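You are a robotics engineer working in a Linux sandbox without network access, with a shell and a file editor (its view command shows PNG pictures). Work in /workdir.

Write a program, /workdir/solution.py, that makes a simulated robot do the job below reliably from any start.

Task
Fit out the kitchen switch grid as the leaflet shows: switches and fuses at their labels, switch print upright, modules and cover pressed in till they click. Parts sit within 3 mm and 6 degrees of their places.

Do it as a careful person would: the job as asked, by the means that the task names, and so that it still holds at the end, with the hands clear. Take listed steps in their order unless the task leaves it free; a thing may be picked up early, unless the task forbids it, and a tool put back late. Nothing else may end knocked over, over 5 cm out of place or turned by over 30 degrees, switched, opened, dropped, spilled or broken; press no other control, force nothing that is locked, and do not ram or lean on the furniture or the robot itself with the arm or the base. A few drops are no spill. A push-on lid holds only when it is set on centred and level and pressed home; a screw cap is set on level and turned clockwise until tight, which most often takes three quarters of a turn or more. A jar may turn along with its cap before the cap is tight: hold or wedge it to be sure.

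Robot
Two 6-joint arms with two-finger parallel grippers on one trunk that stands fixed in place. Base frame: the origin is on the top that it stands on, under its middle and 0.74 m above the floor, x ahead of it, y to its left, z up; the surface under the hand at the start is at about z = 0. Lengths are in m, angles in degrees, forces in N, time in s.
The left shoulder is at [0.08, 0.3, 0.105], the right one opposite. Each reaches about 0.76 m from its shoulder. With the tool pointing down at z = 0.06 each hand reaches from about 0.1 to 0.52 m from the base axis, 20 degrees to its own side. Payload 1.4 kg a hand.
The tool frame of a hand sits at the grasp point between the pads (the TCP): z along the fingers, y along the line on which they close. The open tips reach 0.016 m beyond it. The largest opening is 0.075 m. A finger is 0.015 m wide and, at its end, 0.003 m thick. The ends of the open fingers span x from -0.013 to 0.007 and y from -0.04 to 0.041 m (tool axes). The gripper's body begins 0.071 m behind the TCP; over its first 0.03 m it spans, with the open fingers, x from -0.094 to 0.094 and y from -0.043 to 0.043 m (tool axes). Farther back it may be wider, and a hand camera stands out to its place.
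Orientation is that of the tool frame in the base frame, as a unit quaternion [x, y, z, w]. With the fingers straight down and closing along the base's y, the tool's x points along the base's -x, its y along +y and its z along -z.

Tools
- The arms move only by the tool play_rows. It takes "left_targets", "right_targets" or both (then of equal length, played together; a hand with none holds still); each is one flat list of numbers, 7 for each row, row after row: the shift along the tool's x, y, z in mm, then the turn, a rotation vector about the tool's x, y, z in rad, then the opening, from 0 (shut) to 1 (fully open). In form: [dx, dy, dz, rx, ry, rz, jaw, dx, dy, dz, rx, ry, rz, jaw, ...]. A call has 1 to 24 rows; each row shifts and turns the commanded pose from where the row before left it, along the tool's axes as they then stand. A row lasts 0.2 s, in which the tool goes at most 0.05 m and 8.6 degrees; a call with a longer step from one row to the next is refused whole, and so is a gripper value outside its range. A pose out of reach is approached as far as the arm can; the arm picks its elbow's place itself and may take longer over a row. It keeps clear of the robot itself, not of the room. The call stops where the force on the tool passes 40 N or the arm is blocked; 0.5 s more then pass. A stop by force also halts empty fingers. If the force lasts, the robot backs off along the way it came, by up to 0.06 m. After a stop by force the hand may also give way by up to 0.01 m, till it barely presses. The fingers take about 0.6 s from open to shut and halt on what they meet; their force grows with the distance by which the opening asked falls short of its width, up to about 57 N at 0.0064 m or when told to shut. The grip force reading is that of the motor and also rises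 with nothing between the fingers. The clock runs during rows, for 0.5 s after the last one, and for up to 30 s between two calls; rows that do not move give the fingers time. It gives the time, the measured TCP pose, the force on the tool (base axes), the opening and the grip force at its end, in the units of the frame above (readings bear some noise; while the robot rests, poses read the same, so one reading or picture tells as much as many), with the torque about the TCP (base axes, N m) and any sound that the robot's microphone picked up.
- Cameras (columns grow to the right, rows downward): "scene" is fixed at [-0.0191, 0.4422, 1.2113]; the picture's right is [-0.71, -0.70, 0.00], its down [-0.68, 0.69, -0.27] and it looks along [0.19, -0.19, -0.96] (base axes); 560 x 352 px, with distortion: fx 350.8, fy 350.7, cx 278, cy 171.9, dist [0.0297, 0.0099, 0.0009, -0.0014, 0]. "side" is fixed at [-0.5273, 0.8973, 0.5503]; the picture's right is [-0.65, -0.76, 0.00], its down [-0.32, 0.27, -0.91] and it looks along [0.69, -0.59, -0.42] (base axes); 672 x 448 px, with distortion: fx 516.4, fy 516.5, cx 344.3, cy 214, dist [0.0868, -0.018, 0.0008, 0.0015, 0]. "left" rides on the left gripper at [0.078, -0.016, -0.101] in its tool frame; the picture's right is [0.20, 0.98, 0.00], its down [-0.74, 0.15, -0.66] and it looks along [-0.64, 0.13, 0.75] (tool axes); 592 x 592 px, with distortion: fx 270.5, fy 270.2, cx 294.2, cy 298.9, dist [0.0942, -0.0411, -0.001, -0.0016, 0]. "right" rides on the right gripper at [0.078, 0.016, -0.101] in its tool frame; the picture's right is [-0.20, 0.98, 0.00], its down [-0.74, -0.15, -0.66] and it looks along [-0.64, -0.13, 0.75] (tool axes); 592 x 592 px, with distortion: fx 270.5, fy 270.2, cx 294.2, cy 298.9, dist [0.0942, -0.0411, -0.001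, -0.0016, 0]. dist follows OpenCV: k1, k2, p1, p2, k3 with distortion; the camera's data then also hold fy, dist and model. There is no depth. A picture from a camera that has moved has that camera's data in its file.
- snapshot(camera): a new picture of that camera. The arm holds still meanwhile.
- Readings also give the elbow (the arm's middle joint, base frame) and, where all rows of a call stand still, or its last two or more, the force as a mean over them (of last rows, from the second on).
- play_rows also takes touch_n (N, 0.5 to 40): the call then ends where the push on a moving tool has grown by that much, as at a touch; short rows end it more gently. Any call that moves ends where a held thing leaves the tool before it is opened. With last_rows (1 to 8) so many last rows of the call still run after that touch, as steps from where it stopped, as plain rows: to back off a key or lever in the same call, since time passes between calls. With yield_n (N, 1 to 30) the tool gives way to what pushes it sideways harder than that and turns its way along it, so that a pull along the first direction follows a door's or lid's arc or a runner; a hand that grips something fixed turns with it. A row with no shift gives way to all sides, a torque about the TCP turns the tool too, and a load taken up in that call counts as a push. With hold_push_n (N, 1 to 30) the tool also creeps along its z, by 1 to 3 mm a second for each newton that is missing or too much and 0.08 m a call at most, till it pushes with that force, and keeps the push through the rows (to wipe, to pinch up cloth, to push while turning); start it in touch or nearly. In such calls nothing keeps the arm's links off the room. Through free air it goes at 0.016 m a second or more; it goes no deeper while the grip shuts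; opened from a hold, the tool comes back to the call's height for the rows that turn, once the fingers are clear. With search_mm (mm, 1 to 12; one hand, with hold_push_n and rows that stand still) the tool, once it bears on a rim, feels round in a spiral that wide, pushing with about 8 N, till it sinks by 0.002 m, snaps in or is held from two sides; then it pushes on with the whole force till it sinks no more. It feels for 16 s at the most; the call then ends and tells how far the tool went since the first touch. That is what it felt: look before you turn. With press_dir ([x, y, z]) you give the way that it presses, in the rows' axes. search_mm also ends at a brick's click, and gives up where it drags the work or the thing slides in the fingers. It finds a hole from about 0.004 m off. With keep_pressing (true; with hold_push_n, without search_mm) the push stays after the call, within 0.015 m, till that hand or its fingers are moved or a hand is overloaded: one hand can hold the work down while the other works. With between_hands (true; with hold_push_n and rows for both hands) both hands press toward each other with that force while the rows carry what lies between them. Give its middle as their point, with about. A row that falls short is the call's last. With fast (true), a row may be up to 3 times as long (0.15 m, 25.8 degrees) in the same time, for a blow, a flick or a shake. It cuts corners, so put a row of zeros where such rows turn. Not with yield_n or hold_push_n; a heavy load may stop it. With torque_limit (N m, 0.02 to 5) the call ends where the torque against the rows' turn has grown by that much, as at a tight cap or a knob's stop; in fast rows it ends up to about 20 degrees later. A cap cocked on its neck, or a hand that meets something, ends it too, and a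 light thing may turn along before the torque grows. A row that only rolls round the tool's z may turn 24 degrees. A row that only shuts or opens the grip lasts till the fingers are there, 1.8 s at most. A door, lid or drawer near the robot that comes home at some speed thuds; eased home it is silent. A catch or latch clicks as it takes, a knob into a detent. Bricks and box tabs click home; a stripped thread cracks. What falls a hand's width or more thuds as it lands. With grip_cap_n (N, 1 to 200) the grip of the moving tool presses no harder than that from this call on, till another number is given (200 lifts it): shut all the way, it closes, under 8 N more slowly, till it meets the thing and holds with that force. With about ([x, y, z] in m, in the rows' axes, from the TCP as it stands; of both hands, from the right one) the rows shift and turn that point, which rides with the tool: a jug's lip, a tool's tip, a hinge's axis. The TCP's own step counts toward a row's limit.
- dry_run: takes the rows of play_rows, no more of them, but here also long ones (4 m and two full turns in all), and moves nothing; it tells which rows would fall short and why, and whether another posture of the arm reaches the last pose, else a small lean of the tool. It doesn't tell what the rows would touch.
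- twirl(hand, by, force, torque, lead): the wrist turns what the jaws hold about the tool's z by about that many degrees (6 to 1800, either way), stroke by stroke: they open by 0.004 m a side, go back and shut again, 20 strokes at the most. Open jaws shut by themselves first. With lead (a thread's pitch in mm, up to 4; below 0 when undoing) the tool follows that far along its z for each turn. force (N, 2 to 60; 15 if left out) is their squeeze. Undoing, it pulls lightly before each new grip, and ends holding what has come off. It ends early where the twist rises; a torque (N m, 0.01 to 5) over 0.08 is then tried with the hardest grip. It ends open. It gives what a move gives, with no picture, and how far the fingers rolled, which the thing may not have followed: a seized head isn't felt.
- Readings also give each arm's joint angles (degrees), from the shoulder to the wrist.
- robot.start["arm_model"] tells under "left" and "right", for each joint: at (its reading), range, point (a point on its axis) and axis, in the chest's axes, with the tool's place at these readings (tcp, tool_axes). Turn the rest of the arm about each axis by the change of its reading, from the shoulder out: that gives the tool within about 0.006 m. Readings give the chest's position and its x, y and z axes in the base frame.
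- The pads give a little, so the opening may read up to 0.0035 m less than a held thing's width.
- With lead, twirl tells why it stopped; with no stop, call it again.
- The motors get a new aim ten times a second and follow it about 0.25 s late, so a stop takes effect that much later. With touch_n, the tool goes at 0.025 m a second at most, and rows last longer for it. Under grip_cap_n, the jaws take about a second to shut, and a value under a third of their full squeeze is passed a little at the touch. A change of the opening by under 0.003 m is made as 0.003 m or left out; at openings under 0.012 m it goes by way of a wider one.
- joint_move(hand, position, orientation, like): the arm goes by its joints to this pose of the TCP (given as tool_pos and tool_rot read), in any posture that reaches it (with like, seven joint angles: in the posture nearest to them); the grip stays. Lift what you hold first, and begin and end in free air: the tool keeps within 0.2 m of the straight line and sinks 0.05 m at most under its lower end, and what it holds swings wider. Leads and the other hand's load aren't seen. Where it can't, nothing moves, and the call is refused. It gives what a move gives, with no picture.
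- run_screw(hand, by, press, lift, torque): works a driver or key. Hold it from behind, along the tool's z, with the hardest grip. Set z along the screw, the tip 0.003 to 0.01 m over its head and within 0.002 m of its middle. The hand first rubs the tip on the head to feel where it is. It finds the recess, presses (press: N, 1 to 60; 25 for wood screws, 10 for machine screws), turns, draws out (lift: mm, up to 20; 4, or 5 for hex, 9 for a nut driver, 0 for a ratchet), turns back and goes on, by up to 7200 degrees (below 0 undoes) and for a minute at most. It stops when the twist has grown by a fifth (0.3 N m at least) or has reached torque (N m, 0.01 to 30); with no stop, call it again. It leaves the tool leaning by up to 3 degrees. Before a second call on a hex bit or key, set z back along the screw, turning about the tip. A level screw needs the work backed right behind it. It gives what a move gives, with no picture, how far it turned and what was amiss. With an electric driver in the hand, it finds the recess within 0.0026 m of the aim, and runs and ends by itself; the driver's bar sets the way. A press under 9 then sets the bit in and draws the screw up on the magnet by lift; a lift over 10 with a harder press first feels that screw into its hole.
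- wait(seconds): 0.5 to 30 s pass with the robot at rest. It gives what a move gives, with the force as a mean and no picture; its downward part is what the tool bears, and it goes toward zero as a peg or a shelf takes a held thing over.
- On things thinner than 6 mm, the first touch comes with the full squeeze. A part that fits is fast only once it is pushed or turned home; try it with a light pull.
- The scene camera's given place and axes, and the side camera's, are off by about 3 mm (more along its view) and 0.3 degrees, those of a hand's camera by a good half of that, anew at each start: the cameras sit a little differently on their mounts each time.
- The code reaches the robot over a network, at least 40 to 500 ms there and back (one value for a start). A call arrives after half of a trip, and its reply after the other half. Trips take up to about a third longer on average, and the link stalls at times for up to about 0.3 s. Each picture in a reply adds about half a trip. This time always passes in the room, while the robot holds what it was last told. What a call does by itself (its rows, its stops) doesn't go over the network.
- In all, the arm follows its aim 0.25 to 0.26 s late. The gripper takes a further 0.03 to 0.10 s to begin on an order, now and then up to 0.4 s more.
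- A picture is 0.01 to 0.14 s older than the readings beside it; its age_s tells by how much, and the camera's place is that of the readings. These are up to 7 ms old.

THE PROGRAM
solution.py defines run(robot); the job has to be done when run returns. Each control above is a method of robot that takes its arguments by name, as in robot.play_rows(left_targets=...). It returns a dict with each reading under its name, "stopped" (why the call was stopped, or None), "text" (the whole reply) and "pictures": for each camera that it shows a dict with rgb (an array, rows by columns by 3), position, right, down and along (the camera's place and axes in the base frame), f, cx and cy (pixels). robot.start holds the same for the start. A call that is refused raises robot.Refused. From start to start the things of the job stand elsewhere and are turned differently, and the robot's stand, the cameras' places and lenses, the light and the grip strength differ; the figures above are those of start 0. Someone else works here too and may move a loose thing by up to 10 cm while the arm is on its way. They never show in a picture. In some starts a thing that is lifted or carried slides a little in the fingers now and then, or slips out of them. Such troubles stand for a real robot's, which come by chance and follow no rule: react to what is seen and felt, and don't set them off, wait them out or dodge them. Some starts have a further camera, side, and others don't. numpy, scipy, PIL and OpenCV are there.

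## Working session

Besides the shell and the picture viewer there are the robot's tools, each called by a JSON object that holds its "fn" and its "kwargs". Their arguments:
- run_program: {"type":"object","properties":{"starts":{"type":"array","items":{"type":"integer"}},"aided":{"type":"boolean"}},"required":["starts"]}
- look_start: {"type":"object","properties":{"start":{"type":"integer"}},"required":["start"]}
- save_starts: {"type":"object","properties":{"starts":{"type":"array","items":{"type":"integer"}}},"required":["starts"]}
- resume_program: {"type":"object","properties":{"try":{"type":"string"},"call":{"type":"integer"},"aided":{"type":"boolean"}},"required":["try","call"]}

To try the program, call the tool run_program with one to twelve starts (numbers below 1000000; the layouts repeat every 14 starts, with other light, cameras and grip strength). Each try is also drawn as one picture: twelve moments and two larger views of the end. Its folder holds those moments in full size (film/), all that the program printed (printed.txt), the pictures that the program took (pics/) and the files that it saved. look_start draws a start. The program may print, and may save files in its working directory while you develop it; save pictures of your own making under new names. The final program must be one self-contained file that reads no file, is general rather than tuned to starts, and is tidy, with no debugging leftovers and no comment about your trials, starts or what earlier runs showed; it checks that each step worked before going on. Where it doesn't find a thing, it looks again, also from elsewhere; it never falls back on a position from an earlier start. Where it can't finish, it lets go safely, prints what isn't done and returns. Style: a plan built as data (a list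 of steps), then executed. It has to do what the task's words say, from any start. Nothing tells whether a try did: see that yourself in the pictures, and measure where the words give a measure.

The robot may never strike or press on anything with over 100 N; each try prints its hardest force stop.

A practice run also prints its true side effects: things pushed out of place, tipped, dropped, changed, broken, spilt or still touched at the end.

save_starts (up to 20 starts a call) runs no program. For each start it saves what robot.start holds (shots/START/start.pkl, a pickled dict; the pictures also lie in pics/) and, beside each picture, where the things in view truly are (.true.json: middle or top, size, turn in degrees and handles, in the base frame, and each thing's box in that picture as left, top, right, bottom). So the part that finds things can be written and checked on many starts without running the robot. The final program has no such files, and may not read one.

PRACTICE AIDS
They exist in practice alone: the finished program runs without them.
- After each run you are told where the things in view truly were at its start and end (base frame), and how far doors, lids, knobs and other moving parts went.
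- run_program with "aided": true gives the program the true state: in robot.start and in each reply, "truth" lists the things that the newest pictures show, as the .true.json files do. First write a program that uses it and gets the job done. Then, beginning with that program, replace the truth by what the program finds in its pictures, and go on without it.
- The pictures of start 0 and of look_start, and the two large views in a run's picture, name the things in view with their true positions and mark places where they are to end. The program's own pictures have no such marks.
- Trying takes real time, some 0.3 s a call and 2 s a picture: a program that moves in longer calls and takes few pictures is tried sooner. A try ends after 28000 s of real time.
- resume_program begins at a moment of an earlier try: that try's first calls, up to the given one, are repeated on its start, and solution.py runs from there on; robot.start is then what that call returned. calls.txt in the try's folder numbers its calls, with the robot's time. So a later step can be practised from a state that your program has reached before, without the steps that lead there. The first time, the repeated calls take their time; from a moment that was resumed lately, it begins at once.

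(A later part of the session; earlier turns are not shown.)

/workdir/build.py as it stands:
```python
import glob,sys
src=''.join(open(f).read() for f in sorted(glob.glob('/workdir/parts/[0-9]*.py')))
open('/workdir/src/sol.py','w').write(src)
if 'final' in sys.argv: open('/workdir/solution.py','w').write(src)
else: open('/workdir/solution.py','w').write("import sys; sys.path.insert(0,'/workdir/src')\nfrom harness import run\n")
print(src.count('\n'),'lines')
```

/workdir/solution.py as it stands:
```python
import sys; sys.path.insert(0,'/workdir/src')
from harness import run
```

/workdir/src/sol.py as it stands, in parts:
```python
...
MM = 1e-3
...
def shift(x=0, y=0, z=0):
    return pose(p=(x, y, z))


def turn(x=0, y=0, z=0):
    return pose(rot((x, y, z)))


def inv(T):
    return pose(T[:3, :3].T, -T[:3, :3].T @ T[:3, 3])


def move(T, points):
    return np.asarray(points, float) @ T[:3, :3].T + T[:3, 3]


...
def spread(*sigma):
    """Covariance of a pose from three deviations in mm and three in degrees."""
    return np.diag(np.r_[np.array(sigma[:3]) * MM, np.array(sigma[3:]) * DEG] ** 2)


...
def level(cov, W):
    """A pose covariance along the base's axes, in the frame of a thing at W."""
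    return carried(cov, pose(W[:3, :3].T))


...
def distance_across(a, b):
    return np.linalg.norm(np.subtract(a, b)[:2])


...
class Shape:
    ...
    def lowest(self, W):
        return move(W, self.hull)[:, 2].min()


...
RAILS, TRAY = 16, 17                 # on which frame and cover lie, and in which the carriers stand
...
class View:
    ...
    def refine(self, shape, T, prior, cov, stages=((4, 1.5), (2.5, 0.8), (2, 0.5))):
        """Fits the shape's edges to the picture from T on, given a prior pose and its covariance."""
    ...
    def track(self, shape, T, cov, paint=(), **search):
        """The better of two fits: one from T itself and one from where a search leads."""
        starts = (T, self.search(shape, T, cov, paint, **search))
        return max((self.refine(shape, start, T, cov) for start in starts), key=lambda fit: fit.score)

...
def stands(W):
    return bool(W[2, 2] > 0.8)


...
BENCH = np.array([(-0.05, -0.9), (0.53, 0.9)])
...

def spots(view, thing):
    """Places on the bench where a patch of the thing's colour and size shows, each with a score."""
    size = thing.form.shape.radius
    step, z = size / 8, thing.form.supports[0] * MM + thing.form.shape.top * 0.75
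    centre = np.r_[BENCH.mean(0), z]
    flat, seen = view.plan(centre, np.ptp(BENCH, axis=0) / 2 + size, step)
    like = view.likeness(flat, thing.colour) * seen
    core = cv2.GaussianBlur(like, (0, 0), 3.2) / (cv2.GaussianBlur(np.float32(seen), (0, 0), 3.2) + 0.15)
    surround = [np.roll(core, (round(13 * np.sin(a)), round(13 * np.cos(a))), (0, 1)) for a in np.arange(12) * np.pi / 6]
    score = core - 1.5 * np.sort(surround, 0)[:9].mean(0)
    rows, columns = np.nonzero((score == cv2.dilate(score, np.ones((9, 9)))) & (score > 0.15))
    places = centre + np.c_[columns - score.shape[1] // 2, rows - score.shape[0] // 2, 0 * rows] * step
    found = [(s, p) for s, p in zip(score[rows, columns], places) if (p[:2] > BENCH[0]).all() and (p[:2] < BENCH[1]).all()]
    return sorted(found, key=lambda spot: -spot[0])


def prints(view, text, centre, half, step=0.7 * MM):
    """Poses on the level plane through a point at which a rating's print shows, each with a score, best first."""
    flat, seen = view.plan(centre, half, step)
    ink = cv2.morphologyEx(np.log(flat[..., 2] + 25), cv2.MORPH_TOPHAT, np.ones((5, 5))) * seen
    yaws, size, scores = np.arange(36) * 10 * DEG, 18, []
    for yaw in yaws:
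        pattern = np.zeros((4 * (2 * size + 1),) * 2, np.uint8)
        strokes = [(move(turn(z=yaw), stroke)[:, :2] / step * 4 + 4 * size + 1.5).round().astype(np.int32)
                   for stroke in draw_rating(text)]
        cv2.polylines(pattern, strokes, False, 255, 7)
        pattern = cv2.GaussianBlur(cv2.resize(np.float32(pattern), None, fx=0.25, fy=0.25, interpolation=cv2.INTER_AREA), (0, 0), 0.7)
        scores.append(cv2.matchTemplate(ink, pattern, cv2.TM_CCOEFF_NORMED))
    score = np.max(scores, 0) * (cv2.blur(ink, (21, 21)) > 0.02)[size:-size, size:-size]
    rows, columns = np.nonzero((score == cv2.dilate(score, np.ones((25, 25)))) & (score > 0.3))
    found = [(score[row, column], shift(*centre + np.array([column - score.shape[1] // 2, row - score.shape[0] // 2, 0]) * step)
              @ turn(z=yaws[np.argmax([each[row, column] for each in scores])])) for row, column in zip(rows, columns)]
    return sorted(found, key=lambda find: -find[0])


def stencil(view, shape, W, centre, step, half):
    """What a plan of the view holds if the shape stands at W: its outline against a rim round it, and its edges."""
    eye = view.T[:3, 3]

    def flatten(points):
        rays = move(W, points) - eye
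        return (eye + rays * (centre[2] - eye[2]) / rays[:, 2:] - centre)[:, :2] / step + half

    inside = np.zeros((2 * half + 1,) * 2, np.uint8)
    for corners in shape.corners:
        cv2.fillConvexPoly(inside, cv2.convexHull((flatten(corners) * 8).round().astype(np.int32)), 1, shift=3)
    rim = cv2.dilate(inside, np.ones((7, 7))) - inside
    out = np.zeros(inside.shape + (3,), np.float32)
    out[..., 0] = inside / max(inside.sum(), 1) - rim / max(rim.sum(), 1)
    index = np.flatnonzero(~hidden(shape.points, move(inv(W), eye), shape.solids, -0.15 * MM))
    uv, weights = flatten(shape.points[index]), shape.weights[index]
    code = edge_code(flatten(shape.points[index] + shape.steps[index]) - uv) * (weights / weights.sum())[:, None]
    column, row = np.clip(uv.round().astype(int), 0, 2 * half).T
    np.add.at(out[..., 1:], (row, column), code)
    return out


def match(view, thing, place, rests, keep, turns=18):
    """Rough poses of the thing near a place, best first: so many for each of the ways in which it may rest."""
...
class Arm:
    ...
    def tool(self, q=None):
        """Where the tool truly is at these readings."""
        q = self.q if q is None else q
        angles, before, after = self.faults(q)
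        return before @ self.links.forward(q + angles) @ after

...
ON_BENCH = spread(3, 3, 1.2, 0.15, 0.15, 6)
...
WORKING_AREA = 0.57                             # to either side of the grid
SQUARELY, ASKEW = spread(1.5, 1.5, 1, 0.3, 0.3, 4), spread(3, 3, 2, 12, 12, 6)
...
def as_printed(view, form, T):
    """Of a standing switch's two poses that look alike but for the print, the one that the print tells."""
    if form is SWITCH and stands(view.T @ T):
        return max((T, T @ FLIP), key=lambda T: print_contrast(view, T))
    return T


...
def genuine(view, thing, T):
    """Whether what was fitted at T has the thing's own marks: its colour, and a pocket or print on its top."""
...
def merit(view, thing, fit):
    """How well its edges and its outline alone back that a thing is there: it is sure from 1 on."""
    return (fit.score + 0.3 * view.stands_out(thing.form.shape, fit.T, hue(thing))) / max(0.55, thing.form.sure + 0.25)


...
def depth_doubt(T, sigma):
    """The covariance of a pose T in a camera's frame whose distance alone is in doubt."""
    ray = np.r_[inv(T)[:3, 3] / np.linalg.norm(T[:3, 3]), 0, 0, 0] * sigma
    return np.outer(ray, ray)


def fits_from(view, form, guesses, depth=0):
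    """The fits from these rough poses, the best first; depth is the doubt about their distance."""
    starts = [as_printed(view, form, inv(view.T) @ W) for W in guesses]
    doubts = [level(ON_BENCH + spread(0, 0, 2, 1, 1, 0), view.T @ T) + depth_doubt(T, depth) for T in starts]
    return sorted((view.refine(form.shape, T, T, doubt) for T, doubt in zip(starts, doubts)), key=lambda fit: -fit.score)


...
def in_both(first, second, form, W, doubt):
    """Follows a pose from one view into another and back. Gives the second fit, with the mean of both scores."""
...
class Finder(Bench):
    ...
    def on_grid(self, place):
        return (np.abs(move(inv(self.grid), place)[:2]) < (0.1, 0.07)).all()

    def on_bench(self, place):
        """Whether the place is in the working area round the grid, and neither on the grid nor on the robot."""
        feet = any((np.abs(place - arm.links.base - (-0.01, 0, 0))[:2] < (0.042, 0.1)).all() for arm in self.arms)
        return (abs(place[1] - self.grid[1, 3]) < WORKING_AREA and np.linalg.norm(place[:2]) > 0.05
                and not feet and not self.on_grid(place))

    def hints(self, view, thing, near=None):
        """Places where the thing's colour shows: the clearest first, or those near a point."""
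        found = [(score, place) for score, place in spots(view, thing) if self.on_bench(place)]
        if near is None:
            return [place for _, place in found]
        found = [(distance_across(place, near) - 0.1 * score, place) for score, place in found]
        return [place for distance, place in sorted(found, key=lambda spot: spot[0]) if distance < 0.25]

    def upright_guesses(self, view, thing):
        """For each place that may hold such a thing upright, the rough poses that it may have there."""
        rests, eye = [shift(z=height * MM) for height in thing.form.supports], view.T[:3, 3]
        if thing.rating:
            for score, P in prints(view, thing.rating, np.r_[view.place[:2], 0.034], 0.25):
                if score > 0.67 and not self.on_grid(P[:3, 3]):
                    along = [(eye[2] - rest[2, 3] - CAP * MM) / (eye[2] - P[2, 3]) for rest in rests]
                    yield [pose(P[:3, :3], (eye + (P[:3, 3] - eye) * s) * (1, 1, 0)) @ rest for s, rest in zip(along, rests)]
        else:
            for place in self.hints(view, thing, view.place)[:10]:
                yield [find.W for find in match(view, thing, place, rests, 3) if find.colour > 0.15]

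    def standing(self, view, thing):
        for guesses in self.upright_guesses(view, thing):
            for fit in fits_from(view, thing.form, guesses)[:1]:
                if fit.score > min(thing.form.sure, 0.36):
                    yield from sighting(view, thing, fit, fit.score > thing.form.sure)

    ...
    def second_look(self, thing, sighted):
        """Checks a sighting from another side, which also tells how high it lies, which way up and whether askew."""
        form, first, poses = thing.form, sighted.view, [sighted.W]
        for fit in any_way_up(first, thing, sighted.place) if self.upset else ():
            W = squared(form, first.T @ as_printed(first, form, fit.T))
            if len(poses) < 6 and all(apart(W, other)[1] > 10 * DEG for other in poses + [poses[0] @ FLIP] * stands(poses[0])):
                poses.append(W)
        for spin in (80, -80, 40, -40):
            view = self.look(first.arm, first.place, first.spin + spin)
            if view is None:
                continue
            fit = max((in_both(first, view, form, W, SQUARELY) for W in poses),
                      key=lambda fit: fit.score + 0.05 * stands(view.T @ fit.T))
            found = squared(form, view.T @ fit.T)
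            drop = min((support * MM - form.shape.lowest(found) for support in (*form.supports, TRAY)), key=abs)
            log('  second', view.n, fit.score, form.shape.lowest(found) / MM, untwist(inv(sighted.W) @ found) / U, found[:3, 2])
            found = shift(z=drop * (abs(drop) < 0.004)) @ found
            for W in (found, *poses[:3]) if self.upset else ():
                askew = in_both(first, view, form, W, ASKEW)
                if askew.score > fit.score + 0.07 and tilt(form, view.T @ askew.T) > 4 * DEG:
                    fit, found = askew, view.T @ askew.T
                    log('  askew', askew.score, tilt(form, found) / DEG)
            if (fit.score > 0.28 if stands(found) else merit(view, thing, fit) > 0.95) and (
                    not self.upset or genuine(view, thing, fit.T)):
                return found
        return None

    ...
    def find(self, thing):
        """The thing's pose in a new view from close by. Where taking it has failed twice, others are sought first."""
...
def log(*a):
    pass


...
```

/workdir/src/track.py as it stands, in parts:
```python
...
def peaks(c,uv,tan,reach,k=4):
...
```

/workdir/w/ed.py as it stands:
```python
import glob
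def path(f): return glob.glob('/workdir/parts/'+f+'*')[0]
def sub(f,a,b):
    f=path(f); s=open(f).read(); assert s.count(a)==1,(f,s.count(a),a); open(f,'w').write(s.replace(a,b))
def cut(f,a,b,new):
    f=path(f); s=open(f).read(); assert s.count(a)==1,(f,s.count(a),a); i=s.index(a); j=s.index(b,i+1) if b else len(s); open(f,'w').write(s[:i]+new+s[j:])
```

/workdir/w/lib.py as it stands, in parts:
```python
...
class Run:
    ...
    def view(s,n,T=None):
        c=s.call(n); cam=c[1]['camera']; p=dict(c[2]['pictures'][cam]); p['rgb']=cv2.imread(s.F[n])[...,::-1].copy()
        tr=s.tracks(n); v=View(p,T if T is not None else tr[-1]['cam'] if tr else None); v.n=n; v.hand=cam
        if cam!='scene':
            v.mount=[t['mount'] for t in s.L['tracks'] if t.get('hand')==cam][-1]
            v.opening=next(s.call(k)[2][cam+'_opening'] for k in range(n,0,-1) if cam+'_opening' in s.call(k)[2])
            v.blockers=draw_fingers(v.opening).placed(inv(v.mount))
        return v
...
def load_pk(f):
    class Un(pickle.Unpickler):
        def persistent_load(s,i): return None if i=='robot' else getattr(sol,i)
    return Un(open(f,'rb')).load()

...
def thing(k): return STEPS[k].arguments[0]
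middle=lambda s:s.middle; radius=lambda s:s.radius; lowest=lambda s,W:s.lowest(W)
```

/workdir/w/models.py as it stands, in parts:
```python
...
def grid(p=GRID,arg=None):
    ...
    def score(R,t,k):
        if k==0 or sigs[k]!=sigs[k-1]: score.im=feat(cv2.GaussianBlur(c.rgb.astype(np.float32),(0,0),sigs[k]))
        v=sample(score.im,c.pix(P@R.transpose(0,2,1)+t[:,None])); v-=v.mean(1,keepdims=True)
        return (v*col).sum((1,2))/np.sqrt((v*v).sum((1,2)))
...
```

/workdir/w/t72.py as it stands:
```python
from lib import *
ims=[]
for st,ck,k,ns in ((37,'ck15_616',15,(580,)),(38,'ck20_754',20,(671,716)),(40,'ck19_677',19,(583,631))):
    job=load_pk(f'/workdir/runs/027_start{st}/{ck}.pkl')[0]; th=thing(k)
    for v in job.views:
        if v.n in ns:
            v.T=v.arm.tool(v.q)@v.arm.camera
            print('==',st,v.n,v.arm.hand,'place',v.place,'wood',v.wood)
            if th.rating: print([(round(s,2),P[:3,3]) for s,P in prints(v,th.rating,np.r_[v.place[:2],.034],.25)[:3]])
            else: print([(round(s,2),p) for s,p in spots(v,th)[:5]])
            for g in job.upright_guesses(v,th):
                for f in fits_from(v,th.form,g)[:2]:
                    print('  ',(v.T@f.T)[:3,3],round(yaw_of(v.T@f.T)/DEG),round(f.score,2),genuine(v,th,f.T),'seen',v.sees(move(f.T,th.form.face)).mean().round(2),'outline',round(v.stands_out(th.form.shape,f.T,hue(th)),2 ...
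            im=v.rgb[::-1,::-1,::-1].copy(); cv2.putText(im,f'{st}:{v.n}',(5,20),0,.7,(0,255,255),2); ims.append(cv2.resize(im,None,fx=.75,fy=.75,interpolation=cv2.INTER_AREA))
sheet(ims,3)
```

```bash
cd /workdir/w; python - <<'E'
from ed import *
sub('40',"cv2.MORPH_TOPHAT, np.ones((5, 5)))","cv2.MORPH_TOPHAT, np.ones((7, 7)))")
sub('40','''        pattern = cv2.GaussianBlur(cv2.resize(np.float32(pattern), None, fx=0.25, fy=0.25, interpolation=cv2.INTER_AREA), (0, 0), 0.7)
        scores.append(cv2.matchTemplate(ink, pattern, cv2.TM_CCOEFF_NORMED))''','''        pattern = cv2.resize(np.float32(pattern), None, fx=0.25, fy=0.25, interpolation=cv2.INTER_AREA)
        scores.append(cv2.matchTemplate(ink, cv2.GaussianBlur(pattern, (0, 0), 0.8), cv2.TM_CCOEFF_NORMED))''')
cut('40',"    rows, columns = np.nonzero((score == cv2.dilate(score, np.ones((25, 25))))","def stencil",'''    return [shift(*centre + offset * step) @ turn(z=yaws[np.argmax([each[cell] for each in scores])])
            for _, cell, offset in peaks(score, 45, 0.66)]


''')
sub('40','''    """Poses on the level plane through a point at which a rating's print shows, each with a score, best first."""''','''    """Poses on the level plane through a point at which a rating's print shows, the clearest first."""''')
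cut('40',"    rows, columns = np.nonzero((score == cv2.dilate(score, np.ones((9, 9))))","def prints",'''    found = [(value, centre + offset * step) for value, _, offset in peaks(score, 9, 0.15)]
    return [(value, place) for value, place in found if (place[:2] > BENCH[0]).all() and (place[:2] < BENCH[1]).all()]


''')
sub('40','''def spots(view, thing):''','''def peaks(score, size, least):
    """The local maxima of a map, the highest first: their values, their cells and their offsets from its middle."""
    cells = zip(*np.nonzero((score == cv2.dilate(score, np.ones((size, size)))) & (score > least)))
    return [(score[cell], cell, np.r_[np.subtract(cell, np.array(score.shape) // 2)[::-1], 0])
            for cell in sorted(cells, key=lambda cell: -score[cell])]


def spots(view, thing):''')
cut('65',"    def upright_guesses(self","    def standing(",'''    def upright_guesses(self, view, thing):
        """For each place that may hold such a thing upright, the rough poses that it may have there."""
        form = thing.form
        if thing.rating:
            for P in prints(view, thing.rating, np.r_[view.place[:2], 0.034], 0.25):
                if not self.on_grid(P[:3, 3]):
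                    yield on_supports(view, form, P @ shift(z=-form.shape.top))
        else:
            rests = [shift(z=height * MM) for height in form.supports]
            aimed_at = [np.r_[view.place[:2], form.supports[0] * MM + form.shape.top]] * self.on_bench(view.place)
            for place in self.hints(view, thing, view.place)[:10] + aimed_at:
                yield [find.W for find in match(view, thing, place, rests, 3) if find.colour > 0.15]

''')
sub('65','''def fits_from(view, form, guesses, depth=0):
    """The fits from these rough poses, the best first; depth is the doubt about their distance."""
    starts = [as_printed(view, form, inv(view.T) @ W) for W in guesses]
    doubts = [level(ON_BENCH + spread(0, 0, 2, 1, 1, 0), view.T @ T) + depth_doubt(T, depth) for T in starts]
    return sorted((view.refine(form.shape, T, T, doubt) for T, doubt in zip(starts, doubts)), key=lambda fit: -fit.score)
''','''def on_supports(view, form, W):
    """An upright pose, moved along the line of sight to its top to each of the heights at which the thing may stand."""
    ray = move(W, (0, 0, form.shape.top)) - view.T[:3, 3]
    return [shift(*ray * (height * MM - W[2, 3]) / ray[2]) @ W for height in form.supports]


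def fits_from(view, form, guesses, depth=0):
    """The fits from these rough poses, the best first; depth is the doubt about their distance."""
    fits = []
    for W in guesses:
        T = as_printed(view, form, inv(view.T) @ W)
        doubt = level(ON_BENCH + spread(0, 0, 2, 1, 1, 0), view.T @ T) + depth_doubt(T, depth)
        fits.append(view.refine(form.shape, T, T, doubt) if form.tumbles else view.track(form.shape, T, doubt, tries=100))
    return sorted(fits, key=lambda fit: -fit.score)
''')
sub('65','''        return (abs(place[1] - self.grid[1, 3]) < WORKING_AREA and np.linalg.norm(place[:2]) > 0.05
                and not feet and not self.on_grid(place))''','''        return bool(abs(place[1] - self.grid[1, 3]) < WORKING_AREA and np.linalg.norm(place[:2]) > 0.05
                    and not feet and not self.on_grid(place))''')
sub('65','''        form, first, poses = thing.form, sighted.view, [sighted.W]
''','''        form, first = thing.form, sighted.view
        poses = on_supports(first, form, sighted.W) if stands(sighted.W) else [sighted.W]
''')
sub('65','''            drop = min((support * MM - form.shape.lowest(found) for support in (*form.supports, TRAY)), key=abs)
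''','''            heights = form.supports if stands(found) else (0, TRAY)
            drop = min((height * MM - form.shape.lowest(found) for height in heights), key=abs)
''')
sub('65','''            if (fit.score > 0.28 if stands(found) else merit(view, thing, fit) > 0.95) and (
                    not self.upset or genuine(view, thing, fit.T)):
                return found
''','''            clear = fit.score > 0.28 if stands(found) else merit(view, thing, fit) > 0.95
            if clear and (genuine(view, thing, fit.T) if self.upset else abs(drop) < 0.004):
                return found
''')
E
cd ..; python build.py; cd w; sed -i 's/if th.rating: print(\[(round(s,2),P\[:3,3\]) for s,P in/if th.rating: print([P[:3,3] for P in/' t72.py; time python t72.py
cat > t75.py <<'E'
from lib import *
import re,time
for st in (35,37,38,39,40,41)[int(sys.argv[1])::2]:
    f=sorted(glob.glob(f'/workdir/runs/027_start{st}/ck19_*.pkl'))[0]; job=load_pk(f)[0]
    steps=[(int(m[1]),int(m[2])) for m in (re.match(r'\[(\d+)\] === step (\d+)',l) for l in open(f'/workdir/runs/027_start{st}/log.txt')) if m]
    for v in job.views: v.T=v.arm.tool(v.q)@v.arm.camera
    for a,b in zip(job.views,job.views[1:]):
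        k=[k for n,k in steps if n<a.n][-1]
        if a.place is b.place and a.spin!=b.spin and 13<=k<19:
            th=thing(k); S=sorted(job.standing(a,th),key=lambda s:distance_across(s.place,a.place))
            if not S: print(st,a.n,'none'); continue
            G=[in_both(a,b,th.form,W,SQUARELY) for W in on_supports(a,th.form,S[0].W)]
            print(st,a.n,th.rating,f'first z {S[0].W[2,3]*1e3:.0f}',[f'{g.score:.2f} z {(b.T@g.T)[2,3]*1e3:.1f}' for g in G],S[0].place)
E
python t75.py 0 > o0.txt & python t75.py 1 > o1.txt; wait; cat o0.txt o1.txt
```

```text
2058 lines
== 37 580 right place [0.24 0.02 0.01] wood [4.87 0.16 0.36]
[array([0.24, 0.02, 0.03])]
   [0.24 0.02 0.  ] -135 0.49 True seen 1.0 outline 0.67
   [0.24 0.02 0.01] -136 0.45 True seen 1.0 outline 0.67
== 38 671 left place [0.43 0.03 0.02] wood [5.11 0.15 0.29]
[]
   [0.43 0.03 0.02] -86 0.69 True seen 0.9 outline 0.78
   [0.43 0.03 0.02] -86 0.69 True seen 0.9 outline 0.78
== 38 716 left place [0.43 0.02 0.02] wood [4.89 0.18 0.31]
[(np.float32(0.45), array([0.5 , 0.08, 0.02]))]
   [0.43 0.03 0.02] -86 0.66 True seen 1.0 outline 0.73
   [0.43 0.03 0.02] -86 0.66 True seen 1.0 outline 0.73
   [0.43 0.03 0.02] -86 0.66 True seen 1.0 outline 0.73
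   [0.43 0.03 0.02] -86 0.66 True seen 1.0 outline 0.73
== 40 583 left place [0.48 0.59 0.02] wood [4.7  0.25 0.32]
[(np.float32(0.38), array([0.47, 0.6 , 0.02]))]
   [0.47 0.59 0.02] -56 0.47 True seen 1.0 outline 0.87
   [0.47 0.59 0.02] -56 0.47 True seen 1.0 outline 0.87
   [0.47 0.59 0.02] -56 0.47 True seen 1.0 outline 0.87
   [0.47 0.59 0.02] -56 0.47 True seen 1.0 outline 0.87
35 481 13 A first z 7 ['0.52 z 10.1', '0.52 z 10.1'] [ 0.26 -0.1   0.02]
35 518 3 A first z 7 ['0.54 z 7.1', '0.54 z 7.3'] [ 0.26 -0.16  0.02]
35 558 3 A first z 8 ['0.53 z 8.8', '0.53 z 9.0'] [ 0.17 -0.09  0.02]
35 590 13 A first z 8 ['0.46 z 7.9', '0.46 z 8.2'] [ 0.17 -0.15  0.02]
35 660 5 A first z 7 ['0.59 z 9.6', '0.59 z 9.7'] [ 0.22 -0.1   0.02]
35 701 13 A first z 8 ['0.49 z 7.9', '0.49 z 8.3'] [ 0.21 -0.15  0.02]
38 418 13 A first z 8 ['0.55 z 9.4', '0.46 z 10.7'] [ 0.19 -0.07  0.02]
38 455 3 A first z 9 ['0.52 z 7.1', '0.52 z 7.2'] [ 0.21 -0.12  0.02]
38 497 3 A first z 7 ['0.55 z 8.8', '0.55 z 9.1'] [ 0.1  -0.1   0.02]
38 533 13 A first z 8 ['0.51 z 8.4', '0.51 z 8.7'] [ 0.12 -0.15  0.02]
38 564 5 A first z 8 ['0.60 z 8.7', '0.60 z 8.8'] [ 0.14 -0.08  0.02]
38 591 13 A first z 8 ['0.47 z 9.5', '0.47 z 9.4'] [ 0.16 -0.14  0.02]
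40 400 13 A first z 8 ['0.43 z 9.8', '0.43 z 10.1'] [ 0.28 -0.1   0.02]
40 430 3 A first z 8 ['0.44 z 7.4', '0.44 z 7.5'] [ 0.28 -0.15  0.02]
40 458 3 A first z 8 ['0.44 z 9.3', '0.44 z 9.4'] [ 0.19 -0.09  0.02]
40 491 13 A first z 8 ['0.38 z 8.2', '0.37 z 8.5'] [ 0.19 -0.15  0.02]
40 527 5 A first z 8 ['0.51 z 7.8', '0.52 z 7.9'] [ 0.24 -0.09  0.02]
40 553 13 A first z 8 ['0.42 z 8.3', '0.42 z 8.7'] [ 0.23 -0.15  0.02]
37 424 13 A first z 9 ['0.45 z 8.7', '0.36 z 3.8'] [ 0.3  -0.23  0.02]
37 462 13 A first z 7 ['0.51 z 1.1', '0.51 z 1.0'] [0.24 0.02 0.02]
37 497 3 A first z 9 ['0.45 z 9.1', '0.45 z 9.2'] [ 0.29 -0.29  0.02]
37 520 3 A first z 1 ['0.50 z 0.5', '0.50 z 0.4'] [ 0.2  -0.04  0.02]
37 552 3 A first z 8 ['0.45 z 9.3', '0.45 z 9.6'] [ 0.21 -0.22  0.02]
37 618 3 A first z -0 ['0.43 z -0.7', '0.43 z -0.7'] [0.24 0.02 0.01]
37 656 13 A first z 9 ['0.35 z 10.3', '0.35 z 1.0'] [ 0.2  -0.28  0.02]
37 683 13 A first z 2 ['0.39 z 6.4', '0.45 z 1.4'] [0.16 0.02 0.02]
37 716 5 A first z 7 ['0.49 z 8.3', '0.49 z 8.2'] [ 0.25 -0.23  0.02]
37 748 13 A first z 8 ['0.40 z 9.2', '0.40 z 9.0'] [ 0.24 -0.28  0.02]
37 775 13 A first z 2 ['0.51 z 1.3', '0.51 z 1.3'] [0.24 0.02 0.02]
39 433 13 A first z 9 ['0.50 z 10.0', '0.44 z 19.6'] [ 0.21 -0.11  0.02]
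39 446 3 A first z 8 ['0.53 z 8.6', '0.53 z 8.9'] [ 0.21 -0.17  0.02]
39 492 3 A first z 8 ['0.54 z 10.0', '0.54 z 10.0'] [ 0.12 -0.11  0.02]
39 528 13 A first z 9 ['0.50 z 9.9', '0.50 z 9.9'] [ 0.21 -0.11  0.02]
39 562 13 A first z 8 ['0.51 z 9.1', '0.42 z 11.8'] [ 0.17 -0.17  0.02]
39 588 13 A first z 1 ['0.65 z 2.9', '0.65 z 2.9'] [0.2  0.06 0.02]
39 615 5 A first z 8 ['0.55 z 10.3', '0.55 z 10.3'] [ 0.16 -0.11  0.02]
39 650 13 A first z 8 ['0.49 z 9.2', '0.49 z 9.6'] [ 0.12 -0.17  0.02]
39 702 13 A first z -0 ['0.58 z -0.8', '0.58 z -0.8'] [ 0.22 -0.    0.01]
41 424 13 A first z 7 ['0.46 z 8.1', '0.46 z 8.3'] [ 0.24 -0.14  0.02]
41 459 3 A first z 7 ['0.49 z 7.5', '0.49 z 7.6'] [ 0.29 -0.15  0.02]
41 503 3 A first z 8 ['0.49 z 9.2', '0.50 z 9.0'] [ 0.2  -0.08  0.02]
41 532 13 A first z 7 ['0.42 z 9.0', '0.42 z 9.2'] [ 0.2  -0.14  0.02]
41 565 5 A first z 8 ['0.55 z 8.4', '0.55 z 8.4'] [ 0.25 -0.09  0.02]
41 613 13 A first z 7 ['0.44 z 8.0', '0.40 z 6.6'] [ 0.29 -0.09  0.02]
real	0m4.021s
user	0m4.437s
sys	0m0.306s
```

{"fn": "run_program", "kwargs": {"starts": [42,43,44,45,46,47,48,49,50,51,52,53]}}

```text
start 42: the program ran to its end; ended at 1643 s after 875 calls; force stops 0; side effects: none; picture: runs/028_start42/film.png
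truly, at the start (base frame, m): thirteen amp fuse carrier middle [0.137, -0.158, 0.023], turned 155.0 degrees; three amp fuse carrier middle [0.12, -0.086, 0.023], turned 155.0 degrees; three amp fuse carrier middle [0.179, -0.178, 0.023], turned 155.0 degrees; thirteen amp fuse carrier middle [0.204, -0.125, 0.023], turned 155.0 degrees; five amp fuse carrier middle [0.162, -0.106, 0.023], turned 155.0 degrees; thirteen amp fuse carrier middle [0.096, -0.139, 0.023], turned 155.0 degrees; locking frame middle [0.435, 0.607, 0.018], turned -96.0 degrees; oven switch module middle [0.404, 0.425, 0.019], turned -103.0 degrees; hob switch module middle [0.126, 0.485, 0.019], turned -70.0 degrees; hood switch module middle [0.313, 0.568, 0.019], turned -93.0 degrees; microwave switch module middle [0.239, 0.651, 0.019], turned -51.0 degrees; fridge switch module middle [0.109, 0.542, 0.019], turned -113.0 degrees; washer switch module middle [0.317, 0.462, 0.019], turned -87.0 degrees; fuse module middle [0.119, 0.2, 0.017], turned -62.0 degrees; fuse module middle [0.156, 0.06, 0.017], turned -78.0 degrees; fuse module middle [0.09, 0.076, 0.017], turned -81.0 degrees
truly, at the end (base frame, m): thirteen amp fuse carrier middle [0.231, 0.235, 0.053], turned 90.0 degrees; three amp fuse carrier middle [0.231, 0.313, 0.053], turned -90.0 degrees; three amp fuse carrier middle [0.231, 0.339, 0.053], turned -90.0 degrees; thirteen amp fuse carrier middle [0.231, 0.365, 0.053], turned -90.0 degrees; five amp fuse carrier middle [0.231, 0.261, 0.053], turned -90.0 degrees; thirteen amp fuse carrier middle [0.231, 0.287, 0.053], turned 90.0 degrees; locking frame middle [0.265, 0.301, 0.049], turned 90.0 degrees; oven switch module middle [0.299, 0.365, 0.043], turned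 -90.0 degrees; hob switch module middle [0.299, 0.339, 0.044], turned -90.0 degrees; hood switch module middle [0.299, 0.313, 0.044], turned -90.0 degrees; microwave switch module middle [0.299, 0.287, 0.044], turned -90.0 degrees; fridge switch module middle [0.299, 0.261, 0.044], turned -90.0 degrees; washer switch module middle [0.299, 0.235, 0.044], turned -90.0 degrees; fuse module middle [0.231, 0.313, 0.041], turned -90.0 degrees; fuse module middle [0.231, 0.339, 0.041], turned 90.0 degrees; fuse module middle [0.231, 0.365, 0.041], turned 90.0 degrees
Could not yet fit the hood's fuse module: the fuse module is no longer where it was
The grid is fitted out.

start 43: the simulator could not run this start; take another

start 44: the program did not end by itself; ended at 550 s after 361 calls; force stops 0; side effects: none; picture: runs/028_start44/film.png
truly, at the start (base frame, m): thirteen amp fuse carrier middle [0.196, -0.225, 0.023], turned -176.0 degrees; three amp fuse carrier middle [0.146, -0.17, 0.023], turned -176.0 degrees; three amp fuse carrier middle [0.242, -0.222, 0.023], turned -176.0 degrees; thirteen amp fuse carrier middle [0.238, -0.164, 0.023], turned -176.0 degrees; five amp fuse carrier middle [0.192, -0.167, 0.023], turned -176.0 degrees; thirteen amp fuse carrier middle [0.15, -0.228, 0.023], turned -176.0 degrees; locking frame middle [0.43, 0.517, 0.018], turned -84.0 degrees; oven switch module middle [0.262, 0.456, 0.019], turned -81.0 degrees; hob switch module middle [0.194, 0.386, 0.019], turned -124.0 degrees; hood switch module middle [0.289, 0.55, 0.019], turned -78.0 degrees; microwave switch module middle [0.08, 0.469, 0.019], turned -114.0 degrees; fridge switch module middle [0.152, 0.463, 0.019], turned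 -105.0 degrees; washer switch module middle [0.418, 0.372, 0.019], turned -77.0 degrees; fuse module middle [0.163, 0.015, 0.017], turned -101.0 degrees; fuse module middle [0.124, -0.056, 0.017], turned -45.0 degrees; fuse module middle [0.197, -0.099, 0.017], turned -99.0 degrees
truly, at the end (base frame, m): thirteen amp fuse carrier middle [0.196, -0.225, 0.023], turned -176.0 degrees; three amp fuse carrier middle [0.146, -0.17, 0.023], turned -176.0 degrees; three amp fuse carrier middle [0.242, -0.222, 0.023], turned -176.0 degrees; thirteen amp fuse carrier middle [0.238, -0.164, 0.023], turned -176.0 degrees; five amp fuse carrier middle [0.192, -0.167, 0.023], turned -176.0 degrees; thirteen amp fuse carrier middle [0.15, -0.228, 0.023], turned -176.0 degrees; locking frame middle [0.43, 0.517, 0.018], turned -84.0 degrees; oven switch module middle [0.299, 0.265, 0.044], turned -90.0 degrees; hob switch module middle [0.299, 0.239, 0.044], turned -90.0 degrees; hood switch module middle [0.299, 0.213, 0.043], turned -90.0 degrees; microwave switch module middle [0.299, 0.187, 0.043], turned -90.0 degrees; fridge switch module middle [0.299, 0.161, 0.044], turned -90.0 degrees; washer switch module middle [0.299, 0.135, 0.044], turned -90.0 degrees; fuse module middle [0.231, 0.135, 0.042], turned -90.0 degrees; fuse module middle [0.231, 0.161, 0.042], turned -90.0 degrees; fuse module middle [0.231, 0.187, 0.042], turned -90.0 degrees

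start 45: the simulator could not run this start; take another

start 46: the program ran to its end; ended at 1493 s after 809 calls; force stops 0; side effects: none; picture: runs/028_start46/film.png
truly, at the start (base frame, m): thirteen amp fuse carrier middle [0.185, -0.646, 0.023], turned -147.0 degrees; three amp fuse carrier middle [0.114, -0.622, 0.023], turned -147.0 degrees; three amp fuse carrier middle [0.223, -0.621, 0.023], turned -147.0 degrees; thirteen amp fuse carrier middle [0.192, -0.572, 0.023], turned -147.0 degrees; five amp fuse carrier middle [0.153, -0.597, 0.023], turned -147.0 degrees; thirteen amp fuse carrier middle [0.146, -0.671, 0.023], turned -147.0 degrees; locking frame middle [0.407, 0.097, 0.018], turned -92.0 degrees; oven switch module middle [0.279, 0.056, 0.019], turned -93.0 degrees; hob switch module middle [0.12, -0.055, 0.019], turned -124.0 degrees; hood switch module middle [0.275, 0.124, 0.019], turned -89.0 degrees; microwave switch module middle [0.194, 0.115, 0.019], turned -74.0 degrees; fridge switch module middle [0.216, 0.0, 0.019], turned -72.0 degrees; washer switch module middle [0.407, -0.089, 0.019], turned -118.0 degrees; fuse module middle [0.143, -0.353, 0.017], turned -79.0 degrees; fuse module middle [0.107, -0.436, 0.017], turned -63.0 degrees; fuse module middle [0.085, -0.496, 0.017], turned -118.0 degrees
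truly, at the end (base frame, m): thirteen amp fuse carrier middle [0.231, -0.265, 0.053], turned 90.0 degrees; three amp fuse carrier middle [0.231, -0.187, 0.053], turned 88.0 degrees; three amp fuse carrier middle [0.231, -0.161, 0.053], turned 90.0 degrees; thirteen amp fuse carrier middle [0.231, -0.135, 0.053], turned 89.0 degrees; five amp fuse carrier middle [0.231, -0.239, 0.053], turned 90.0 degrees; thirteen amp fuse carrier middle [0.231, -0.213, 0.053], turned -89.0 degrees; locking frame middle [0.265, -0.199, 0.049], turned -90.0 degrees; oven switch module middle [0.299, -0.135, 0.043], turned -90.0 degrees; hob switch module middle [0.299, -0.161, 0.043], turned -89.0 degrees; hood switch module middle [0.299, -0.187, 0.043], turned -90.0 degrees; microwave switch module middle [0.299, -0.213, 0.043], turned -91.0 degrees; fridge switch module middle [0.299, -0.239, 0.043], turned -90.0 degrees; washer switch module middle [0.299, -0.265, 0.043], turned -90.0 degrees; fuse module middle [0.231, -0.135, 0.041], turned -90.0 degrees; fuse module middle [0.231, -0.239, 0.041], turned 90.0 degrees; fuse module middle [0.231, -0.265, 0.041], turned 90.0 degrees
Could not yet press the cover on: stopped in row 5 (right hand): the held thing left the tool; the commanded pose is now the measured one
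The grid is fitted out.

start 47: the program ran to its end; ended at 1107 s after 684 calls; force stops 0; side effects: none; picture: runs/028_start47/film.png
truly, at the start (base frame, m): thirteen amp fuse carrier middle [0.169, -0.147, 0.023], turned 159.0 degrees; three amp fuse carrier middle [0.147, -0.076, 0.023], turned 159.0 degrees; three amp fuse carrier middle [0.212, -0.164, 0.023], turned 159.0 degrees; thirteen amp fuse carrier middle [0.233, -0.11, 0.023], turned 159.0 degrees; five amp fuse carrier middle [0.19, -0.093, 0.023], turned 159.0 degrees; thirteen amp fuse carrier middle [0.126, -0.13, 0.023], turned 159.0 degrees; locking frame middle [0.417, 0.592, 0.018], turned -90.0 degrees; oven switch module middle [0.27, 0.532, 0.019], turned -93.0 degrees; hob switch module middle [0.134, 0.482, 0.019], turned -65.0 degrees; hood switch module middle [0.271, 0.596, 0.019], turned -115.0 degrees; microwave switch module middle [0.181, 0.607, 0.019], turned -108.0 degrees; fridge switch module middle [0.166, 0.548, 0.019], turned -128.0 degrees; washer switch module middle [0.289, 0.47, 0.019], turned -103.0 degrees; fuse module middle [0.156, 0.123, 0.017], turned -97.0 degrees; fuse module middle [0.07, 0.092, 0.017], turned -94.0 degrees; fuse module middle [0.148, 0.001, 0.017], turned -107.0 degrees
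truly, at the end (base frame, m): thirteen amp fuse carrier middle [0.231, 0.235, 0.053], turned 90.0 degrees; three amp fuse carrier middle [0.231, 0.313, 0.054], turned -90.0 degrees; three amp fuse carrier middle [0.231, 0.339, 0.053], turned -89.0 degrees; thirteen amp fuse carrier middle [0.231, 0.365, 0.053], turned -90.0 degrees; five amp fuse carrier middle [0.231, 0.261, 0.053], turned 90.0 degrees; thirteen amp fuse carrier middle [0.231, 0.287, 0.053], turned 90.0 degrees; locking frame middle [0.265, 0.301, 0.05], turned 90.0 degrees; oven switch module middle [0.299, 0.365, 0.043], turned -90.0 degrees; hob switch module middle [0.299, 0.339, 0.044], turned -90.0 degrees; hood switch module middle [0.299, 0.313, 0.043], turned -90.0 degrees; microwave switch module middle [0.299, 0.287, 0.044], turned -90.0 degrees; fridge switch module middle [0.299, 0.261, 0.044], turned -90.0 degrees; washer switch module middle [0.299, 0.235, 0.043], turned -90.0 degrees; fuse module middle [0.231, 0.313, 0.042], turned 90.0 degrees; fuse module middle [0.231, 0.287, 0.041], turned -90.0 degrees; fuse module middle [0.231, 0.235, 0.041], turned 90.0 degrees
The grid is fitted out.

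start 48: the program ran to its end; ended at 1775 s after 946 calls; force stops 0; side effects: none; picture: runs/028_start48/film.png
truly, at the start (base frame, m): thirteen amp fuse carrier middle [0.201, -0.642, 0.023], turned -175.0 degrees; three amp fuse carrier middle [0.15, -0.589, 0.023], turned -175.0 degrees; three amp fuse carrier middle [0.246, -0.638, 0.023], turned -175.0 degrees; thirteen amp fuse carrier middle [0.241, -0.58, 0.023], turned -175.0 degrees; five amp fuse carrier middle [0.195, -0.584, 0.023], turned -175.0 degrees; thirteen amp fuse carrier middle [0.155, -0.646, 0.023], turned -175.0 degrees; locking frame middle [0.425, 0.053, 0.018], turned -87.0 degrees; oven switch module middle [0.302, 0.054, 0.019], turned -92.0 degrees; hob switch module middle [0.123, -0.085, 0.019], turned -114.0 degrees; hood switch module middle [0.258, 0.158, 0.019], turned -79.0 degrees; microwave switch module middle [0.19, 0.096, 0.019], turned -87.0 degrees; fridge switch module middle [0.121, 0.062, 0.019], turned -68.0 degrees; washer switch module middle [0.288, -0.008, 0.019], turned -120.0 degrees; fuse module middle [0.149, -0.356, 0.017], turned -111.0 degrees; fuse module middle [0.138, -0.434, 0.017], turned -96.0 degrees; fuse module middle [0.134, -0.492, 0.017], turned -99.0 degrees
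truly, at the end (base frame, m): thirteen amp fuse carrier middle [0.231, -0.265, 0.053], turned -91.0 degrees; three amp fuse carrier middle [0.231, -0.187, 0.053], turned 90.0 degrees; three amp fuse carrier middle [0.231, -0.161, 0.053], turned -89.0 degrees; thirteen amp fuse carrier middle [0.231, -0.135, 0.053], turned -91.0 degrees; five amp fuse carrier middle [0.231, -0.239, 0.053], turned -90.0 degrees; thirteen amp fuse carrier middle [0.231, -0.213, 0.053], turned -91.0 degrees; locking frame middle [0.265, -0.2, 0.049], turned -90.0 degrees; oven switch module middle [0.299, -0.135, 0.043], turned -90.0 degrees; hob switch module middle [0.299, -0.161, 0.043], turned -90.0 degrees; hood switch module middle [0.299, -0.187, 0.044], turned -90.0 degrees; microwave switch module middle [0.299, -0.213, 0.043], turned -90.0 degrees; fridge switch module middle [0.299, -0.239, 0.043], turned -90.0 degrees; washer switch module middle [0.299, -0.265, 0.043], turned -90.0 degrees; fuse module middle [0.231, -0.135, 0.041], turned 90.0 degrees; fuse module middle [0.231, -0.213, 0.041], turned 90.0 degrees; fuse module middle [0.231, -0.239, 0.041], turned -90.0 degrees
The grid is fitted out.

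start 49: the program ran to its end; ended at 1471 s after 752 calls; force stops 0; side effects: none; picture: runs/028_start49/film.png
truly, at the start (base frame, m): thirteen amp fuse carrier middle [0.218, -0.159, 0.023], turned 176.0 degrees; three amp fuse carrier middle [0.176, -0.098, 0.023], turned 176.0 degrees; three amp fuse carrier middle [0.264, -0.162, 0.023], turned 176.0 degrees; thirteen amp fuse carrier middle [0.267, -0.104, 0.023], turned 176.0 degrees; five amp fuse carrier middle [0.222, -0.101, 0.023], turned 176.0 degrees; thirteen amp fuse carrier middle [0.172, -0.156, 0.023], turned 176.0 degrees; locking frame middle [0.434, 0.518, 0.018], turned -89.0 degrees; oven switch module middle [0.302, 0.555, 0.019], turned -83.0 degrees; hob switch module middle [0.135, 0.487, 0.019], turned -76.0 degrees; hood switch module middle [0.3, 0.653, 0.019], turned -99.0 degrees; microwave switch module middle [0.231, 0.604, 0.019], turned -94.0 degrees; fridge switch module middle [0.217, 0.505, 0.019], turned -78.0 degrees; washer switch module middle [0.296, 0.478, 0.019], turned -111.0 degrees; fuse module middle [0.129, 0.199, 0.017], turned -90.0 degrees; fuse module middle [0.071, 0.082, 0.017], turned -88.0 degrees; fuse module middle [0.16, 0.072, 0.017], turned -128.0 degrees
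truly, at the end (base frame, m): thirteen amp fuse carrier middle [0.231, 0.235, 0.053], turned -90.0 degrees; three amp fuse carrier middle [0.231, 0.313, 0.053], turned -89.0 degrees; three amp fuse carrier middle [0.231, 0.339, 0.053], turned -90.0 degrees; thirteen amp fuse carrier middle [0.231, 0.365, 0.053], turned -90.0 degrees; five amp fuse carrier middle [0.231, 0.261, 0.053], turned 90.0 degrees; thirteen amp fuse carrier middle [0.231, 0.287, 0.053], turned -90.0 degrees; locking frame middle [0.266, 0.3, 0.049], turned 90.0 degrees; oven switch module middle [0.299, 0.365, 0.043], turned -90.0 degrees; hob switch module middle [0.299, 0.339, 0.044], turned -90.0 degrees; hood switch module middle [0.299, 0.313, 0.044], turned -90.0 degrees; microwave switch module middle [0.299, 0.287, 0.043], turned -90.0 degrees; fridge switch module middle [0.299, 0.261, 0.043], turned -90.0 degrees; washer switch module middle [0.299, 0.235, 0.043], turned -90.0 degrees; fuse module middle [0.231, 0.235, 0.041], turned 90.0 degrees; fuse module middle [0.231, 0.261, 0.041], turned 90.0 degrees; fuse module middle [0.231, 0.287, 0.041], turned 90.0 degrees
The grid is fitted out.

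start 50: the simulator could not run this start; take another

start 51: the simulator could not run this start; take another

start 52: the program ran to its end; ended at 1461 s after 789 calls; force stops 0; side effects: none; picture: runs/028_start52/film.png
truly, at the start (base frame, m): thirteen amp fuse carrier middle [0.157, -0.147, 0.023], turned -161.0 degrees; three amp fuse carrier middle [0.095, -0.106, 0.023], turned -161.0 degrees; three amp fuse carrier middle [0.2, -0.132, 0.023], turned -161.0 degrees; thirteen amp fuse carrier middle [0.182, -0.077, 0.023], turned -161.0 degrees; five amp fuse carrier middle [0.138, -0.092, 0.023], turned -161.0 degrees; thirteen amp fuse carrier middle [0.113, -0.161, 0.023], turned -161.0 degrees; locking frame middle [0.428, 0.62, 0.018], turned -86.0 degrees; oven switch module middle [0.302, 0.539, 0.019], turned -74.0 degrees; hob switch module middle [0.114, 0.487, 0.019], turned -128.0 degrees; hood switch module middle [0.306, 0.656, 0.019], turned -100.0 degrees; microwave switch module middle [0.1, 0.57, 0.019], turned -114.0 degrees; fridge switch module middle [0.18, 0.543, 0.019], turned -75.0 degrees; washer switch module middle [0.399, 0.442, 0.019], turned -121.0 degrees; fuse module middle [0.197, 0.123, 0.017], turned -113.0 degrees; fuse module middle [0.114, 0.134, 0.017], turned -77.0 degrees; fuse module middle [0.093, 0.068, 0.017], turned -61.0 degrees
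truly, at the end (base frame, m): thirteen amp fuse carrier middle [0.231, 0.235, 0.053], turned 90.0 degrees; three amp fuse carrier middle [0.231, 0.313, 0.053], turned -90.0 degrees; three amp fuse carrier middle [0.231, 0.339, 0.053], turned 89.0 degrees; thirteen amp fuse carrier middle [0.231, 0.365, 0.053], turned 90.0 degrees; five amp fuse carrier middle [0.231, 0.261, 0.053], turned -90.0 degrees; thirteen amp fuse carrier middle [0.231, 0.287, 0.053], turned 90.0 degrees; locking frame middle [0.265, 0.3, 0.049], turned 90.0 degrees; oven switch module middle [0.299, 0.365, 0.043], turned -90.0 degrees; hob switch module middle [0.299, 0.339, 0.043], turned -90.0 degrees; hood switch module middle [0.299, 0.313, 0.044], turned -90.0 degrees; microwave switch module middle [0.299, 0.287, 0.043], turned -90.0 degrees; fridge switch module middle [0.299, 0.261, 0.043], turned -90.0 degrees; washer switch module middle [0.299, 0.235, 0.043], turned -90.0 degrees; fuse module middle [0.231, 0.287, 0.041], turned 90.0 degrees; fuse module middle [0.231, 0.261, 0.041], turned 90.0 degrees; fuse module middle [0.231, 0.235, 0.041], turned 91.0 degrees
Could not yet fit the washer's fuse module: the fuse module is no longer where it was
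Could not yet lay the locking frame on: the jaws did not close on the locking frame
The grid is fitted out.

start 53: the simulator could not run this start; take another
```

```bash
cd /workdir; free -m; cat /sys/fs/cgroup/memory.max /sys/fs/cgroup/memory.peak /sys/fs/cgroup/memory.events 2>/dev/null; df -h /workdir | tail -1; du -sh runs; ls runs | grep 028; tail -5 runs/028_start44/log.txt | cut -c1-200; cat runs/028_start44/printed.txt | tail; ls runs/028_start44 | head -30; for s in 43 45 50 51 53; do tail -2 runs/028_start$s/log.txt 2>/dev/null| cut -c1-150; done; dmesg 2>/dev/null | tail -5
```

```text
               total        used        free      shared  buff/cache   available
Mem:            3984         351        3052          13         818        3633
Swap:              0           0           0
/dev/vda        252G   26G   56G  32% /
24G	runs
028_start42
028_start43
028_start44
028_start45
028_start46
028_start47
028_start48
028_start49
028_start50
028_start51
028_start52
028_start53
[357]     [-0.37 -1.42 -0.72 -0.16  0.33 -0.22] [-1.7  1.2 -0.1] 1
[359] errors [ 0.23  0.17  0.86  1.15  0.99 -0.23  0.    0.09 -0.04  0.81  0.83  0.    9.44  0.78  0.47 -0.3  -1.2   0.    0.2  -0.37 -0.69 -0.24  0.08 -0.02] grid [265.67 204.83  46.54] -89.2
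[359] === step 13 t 545.1 real 622 fit the oven's 13 A fuse carrier
[359]   sighted 288 13 A fuse carrier [ 205.41 -232.35   14.38] 0 0.4682 True
[359]   sighted 288 13 A fuse carrier [ 156.73 -235.55   14.36] 0 0.5041 True
calls.txt
ck00_0.pkl
ck01_16.pkl
ck02_38.pkl
ck03_65.pkl
ck04_89.pkl
ck05_119.pkl
ck06_147.pkl
ck07_175.pkl
ck08_201.pkl
ck09_235.pkl
ck10_264.pkl
ck11_286.pkl
ck12_319.pkl
ck13_359.pkl
film
film.png
log.txt
pics
printed.txt
solution.py
[464] errors [-0.02 -0.6   0.55 -0.9  -1.43  1.44  0.    0.13  0.01 -0.05  0.61  0.   -0.42  7.   -1.31 -0.03 -1.14  0.   -0.28  0.1  -1.09 -0.21  0.1
[464] === step 14 t 766.3 real 1360 fit the hob's 3 A fuse carrier
[460]   measure part 460 0.54 [ 0.01 -0.19  0.42  0.   -0.03  0.07] ('at', array([ 282.49, -282.69,    1.62]), np.float64(-114.2))
[460] fuse module [ 0.28 -0.28  0.  ] -114.1863 ('right', np.float64(4.2448382238546856e-05), 0) [0. 0. 1.]
[621] errors [-0.01 -0.36 -0.37 -0.83  0.83  1.32  0.    0.1   0.03  0.36  0.55  0.    0.12  4.78 -2.17  0.16 -0.76  0.   -0.33 -0.31 -1.03  0.18  0.1
[621] === step 15 t 1104.8 real 2296 fit the hood's 3 A fuse carrier
[590] miss [ 0.86  1.93 17.45 -0.19 -0.22 -0.12]
[599] drift 0.2
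[385]   sighted 358 fuse module [259.2  102.14  18.94] 0 0.5181 True
[388]   sighted 388 fuse module [111.94  30.08  12.13] 84 0.4261 False
```

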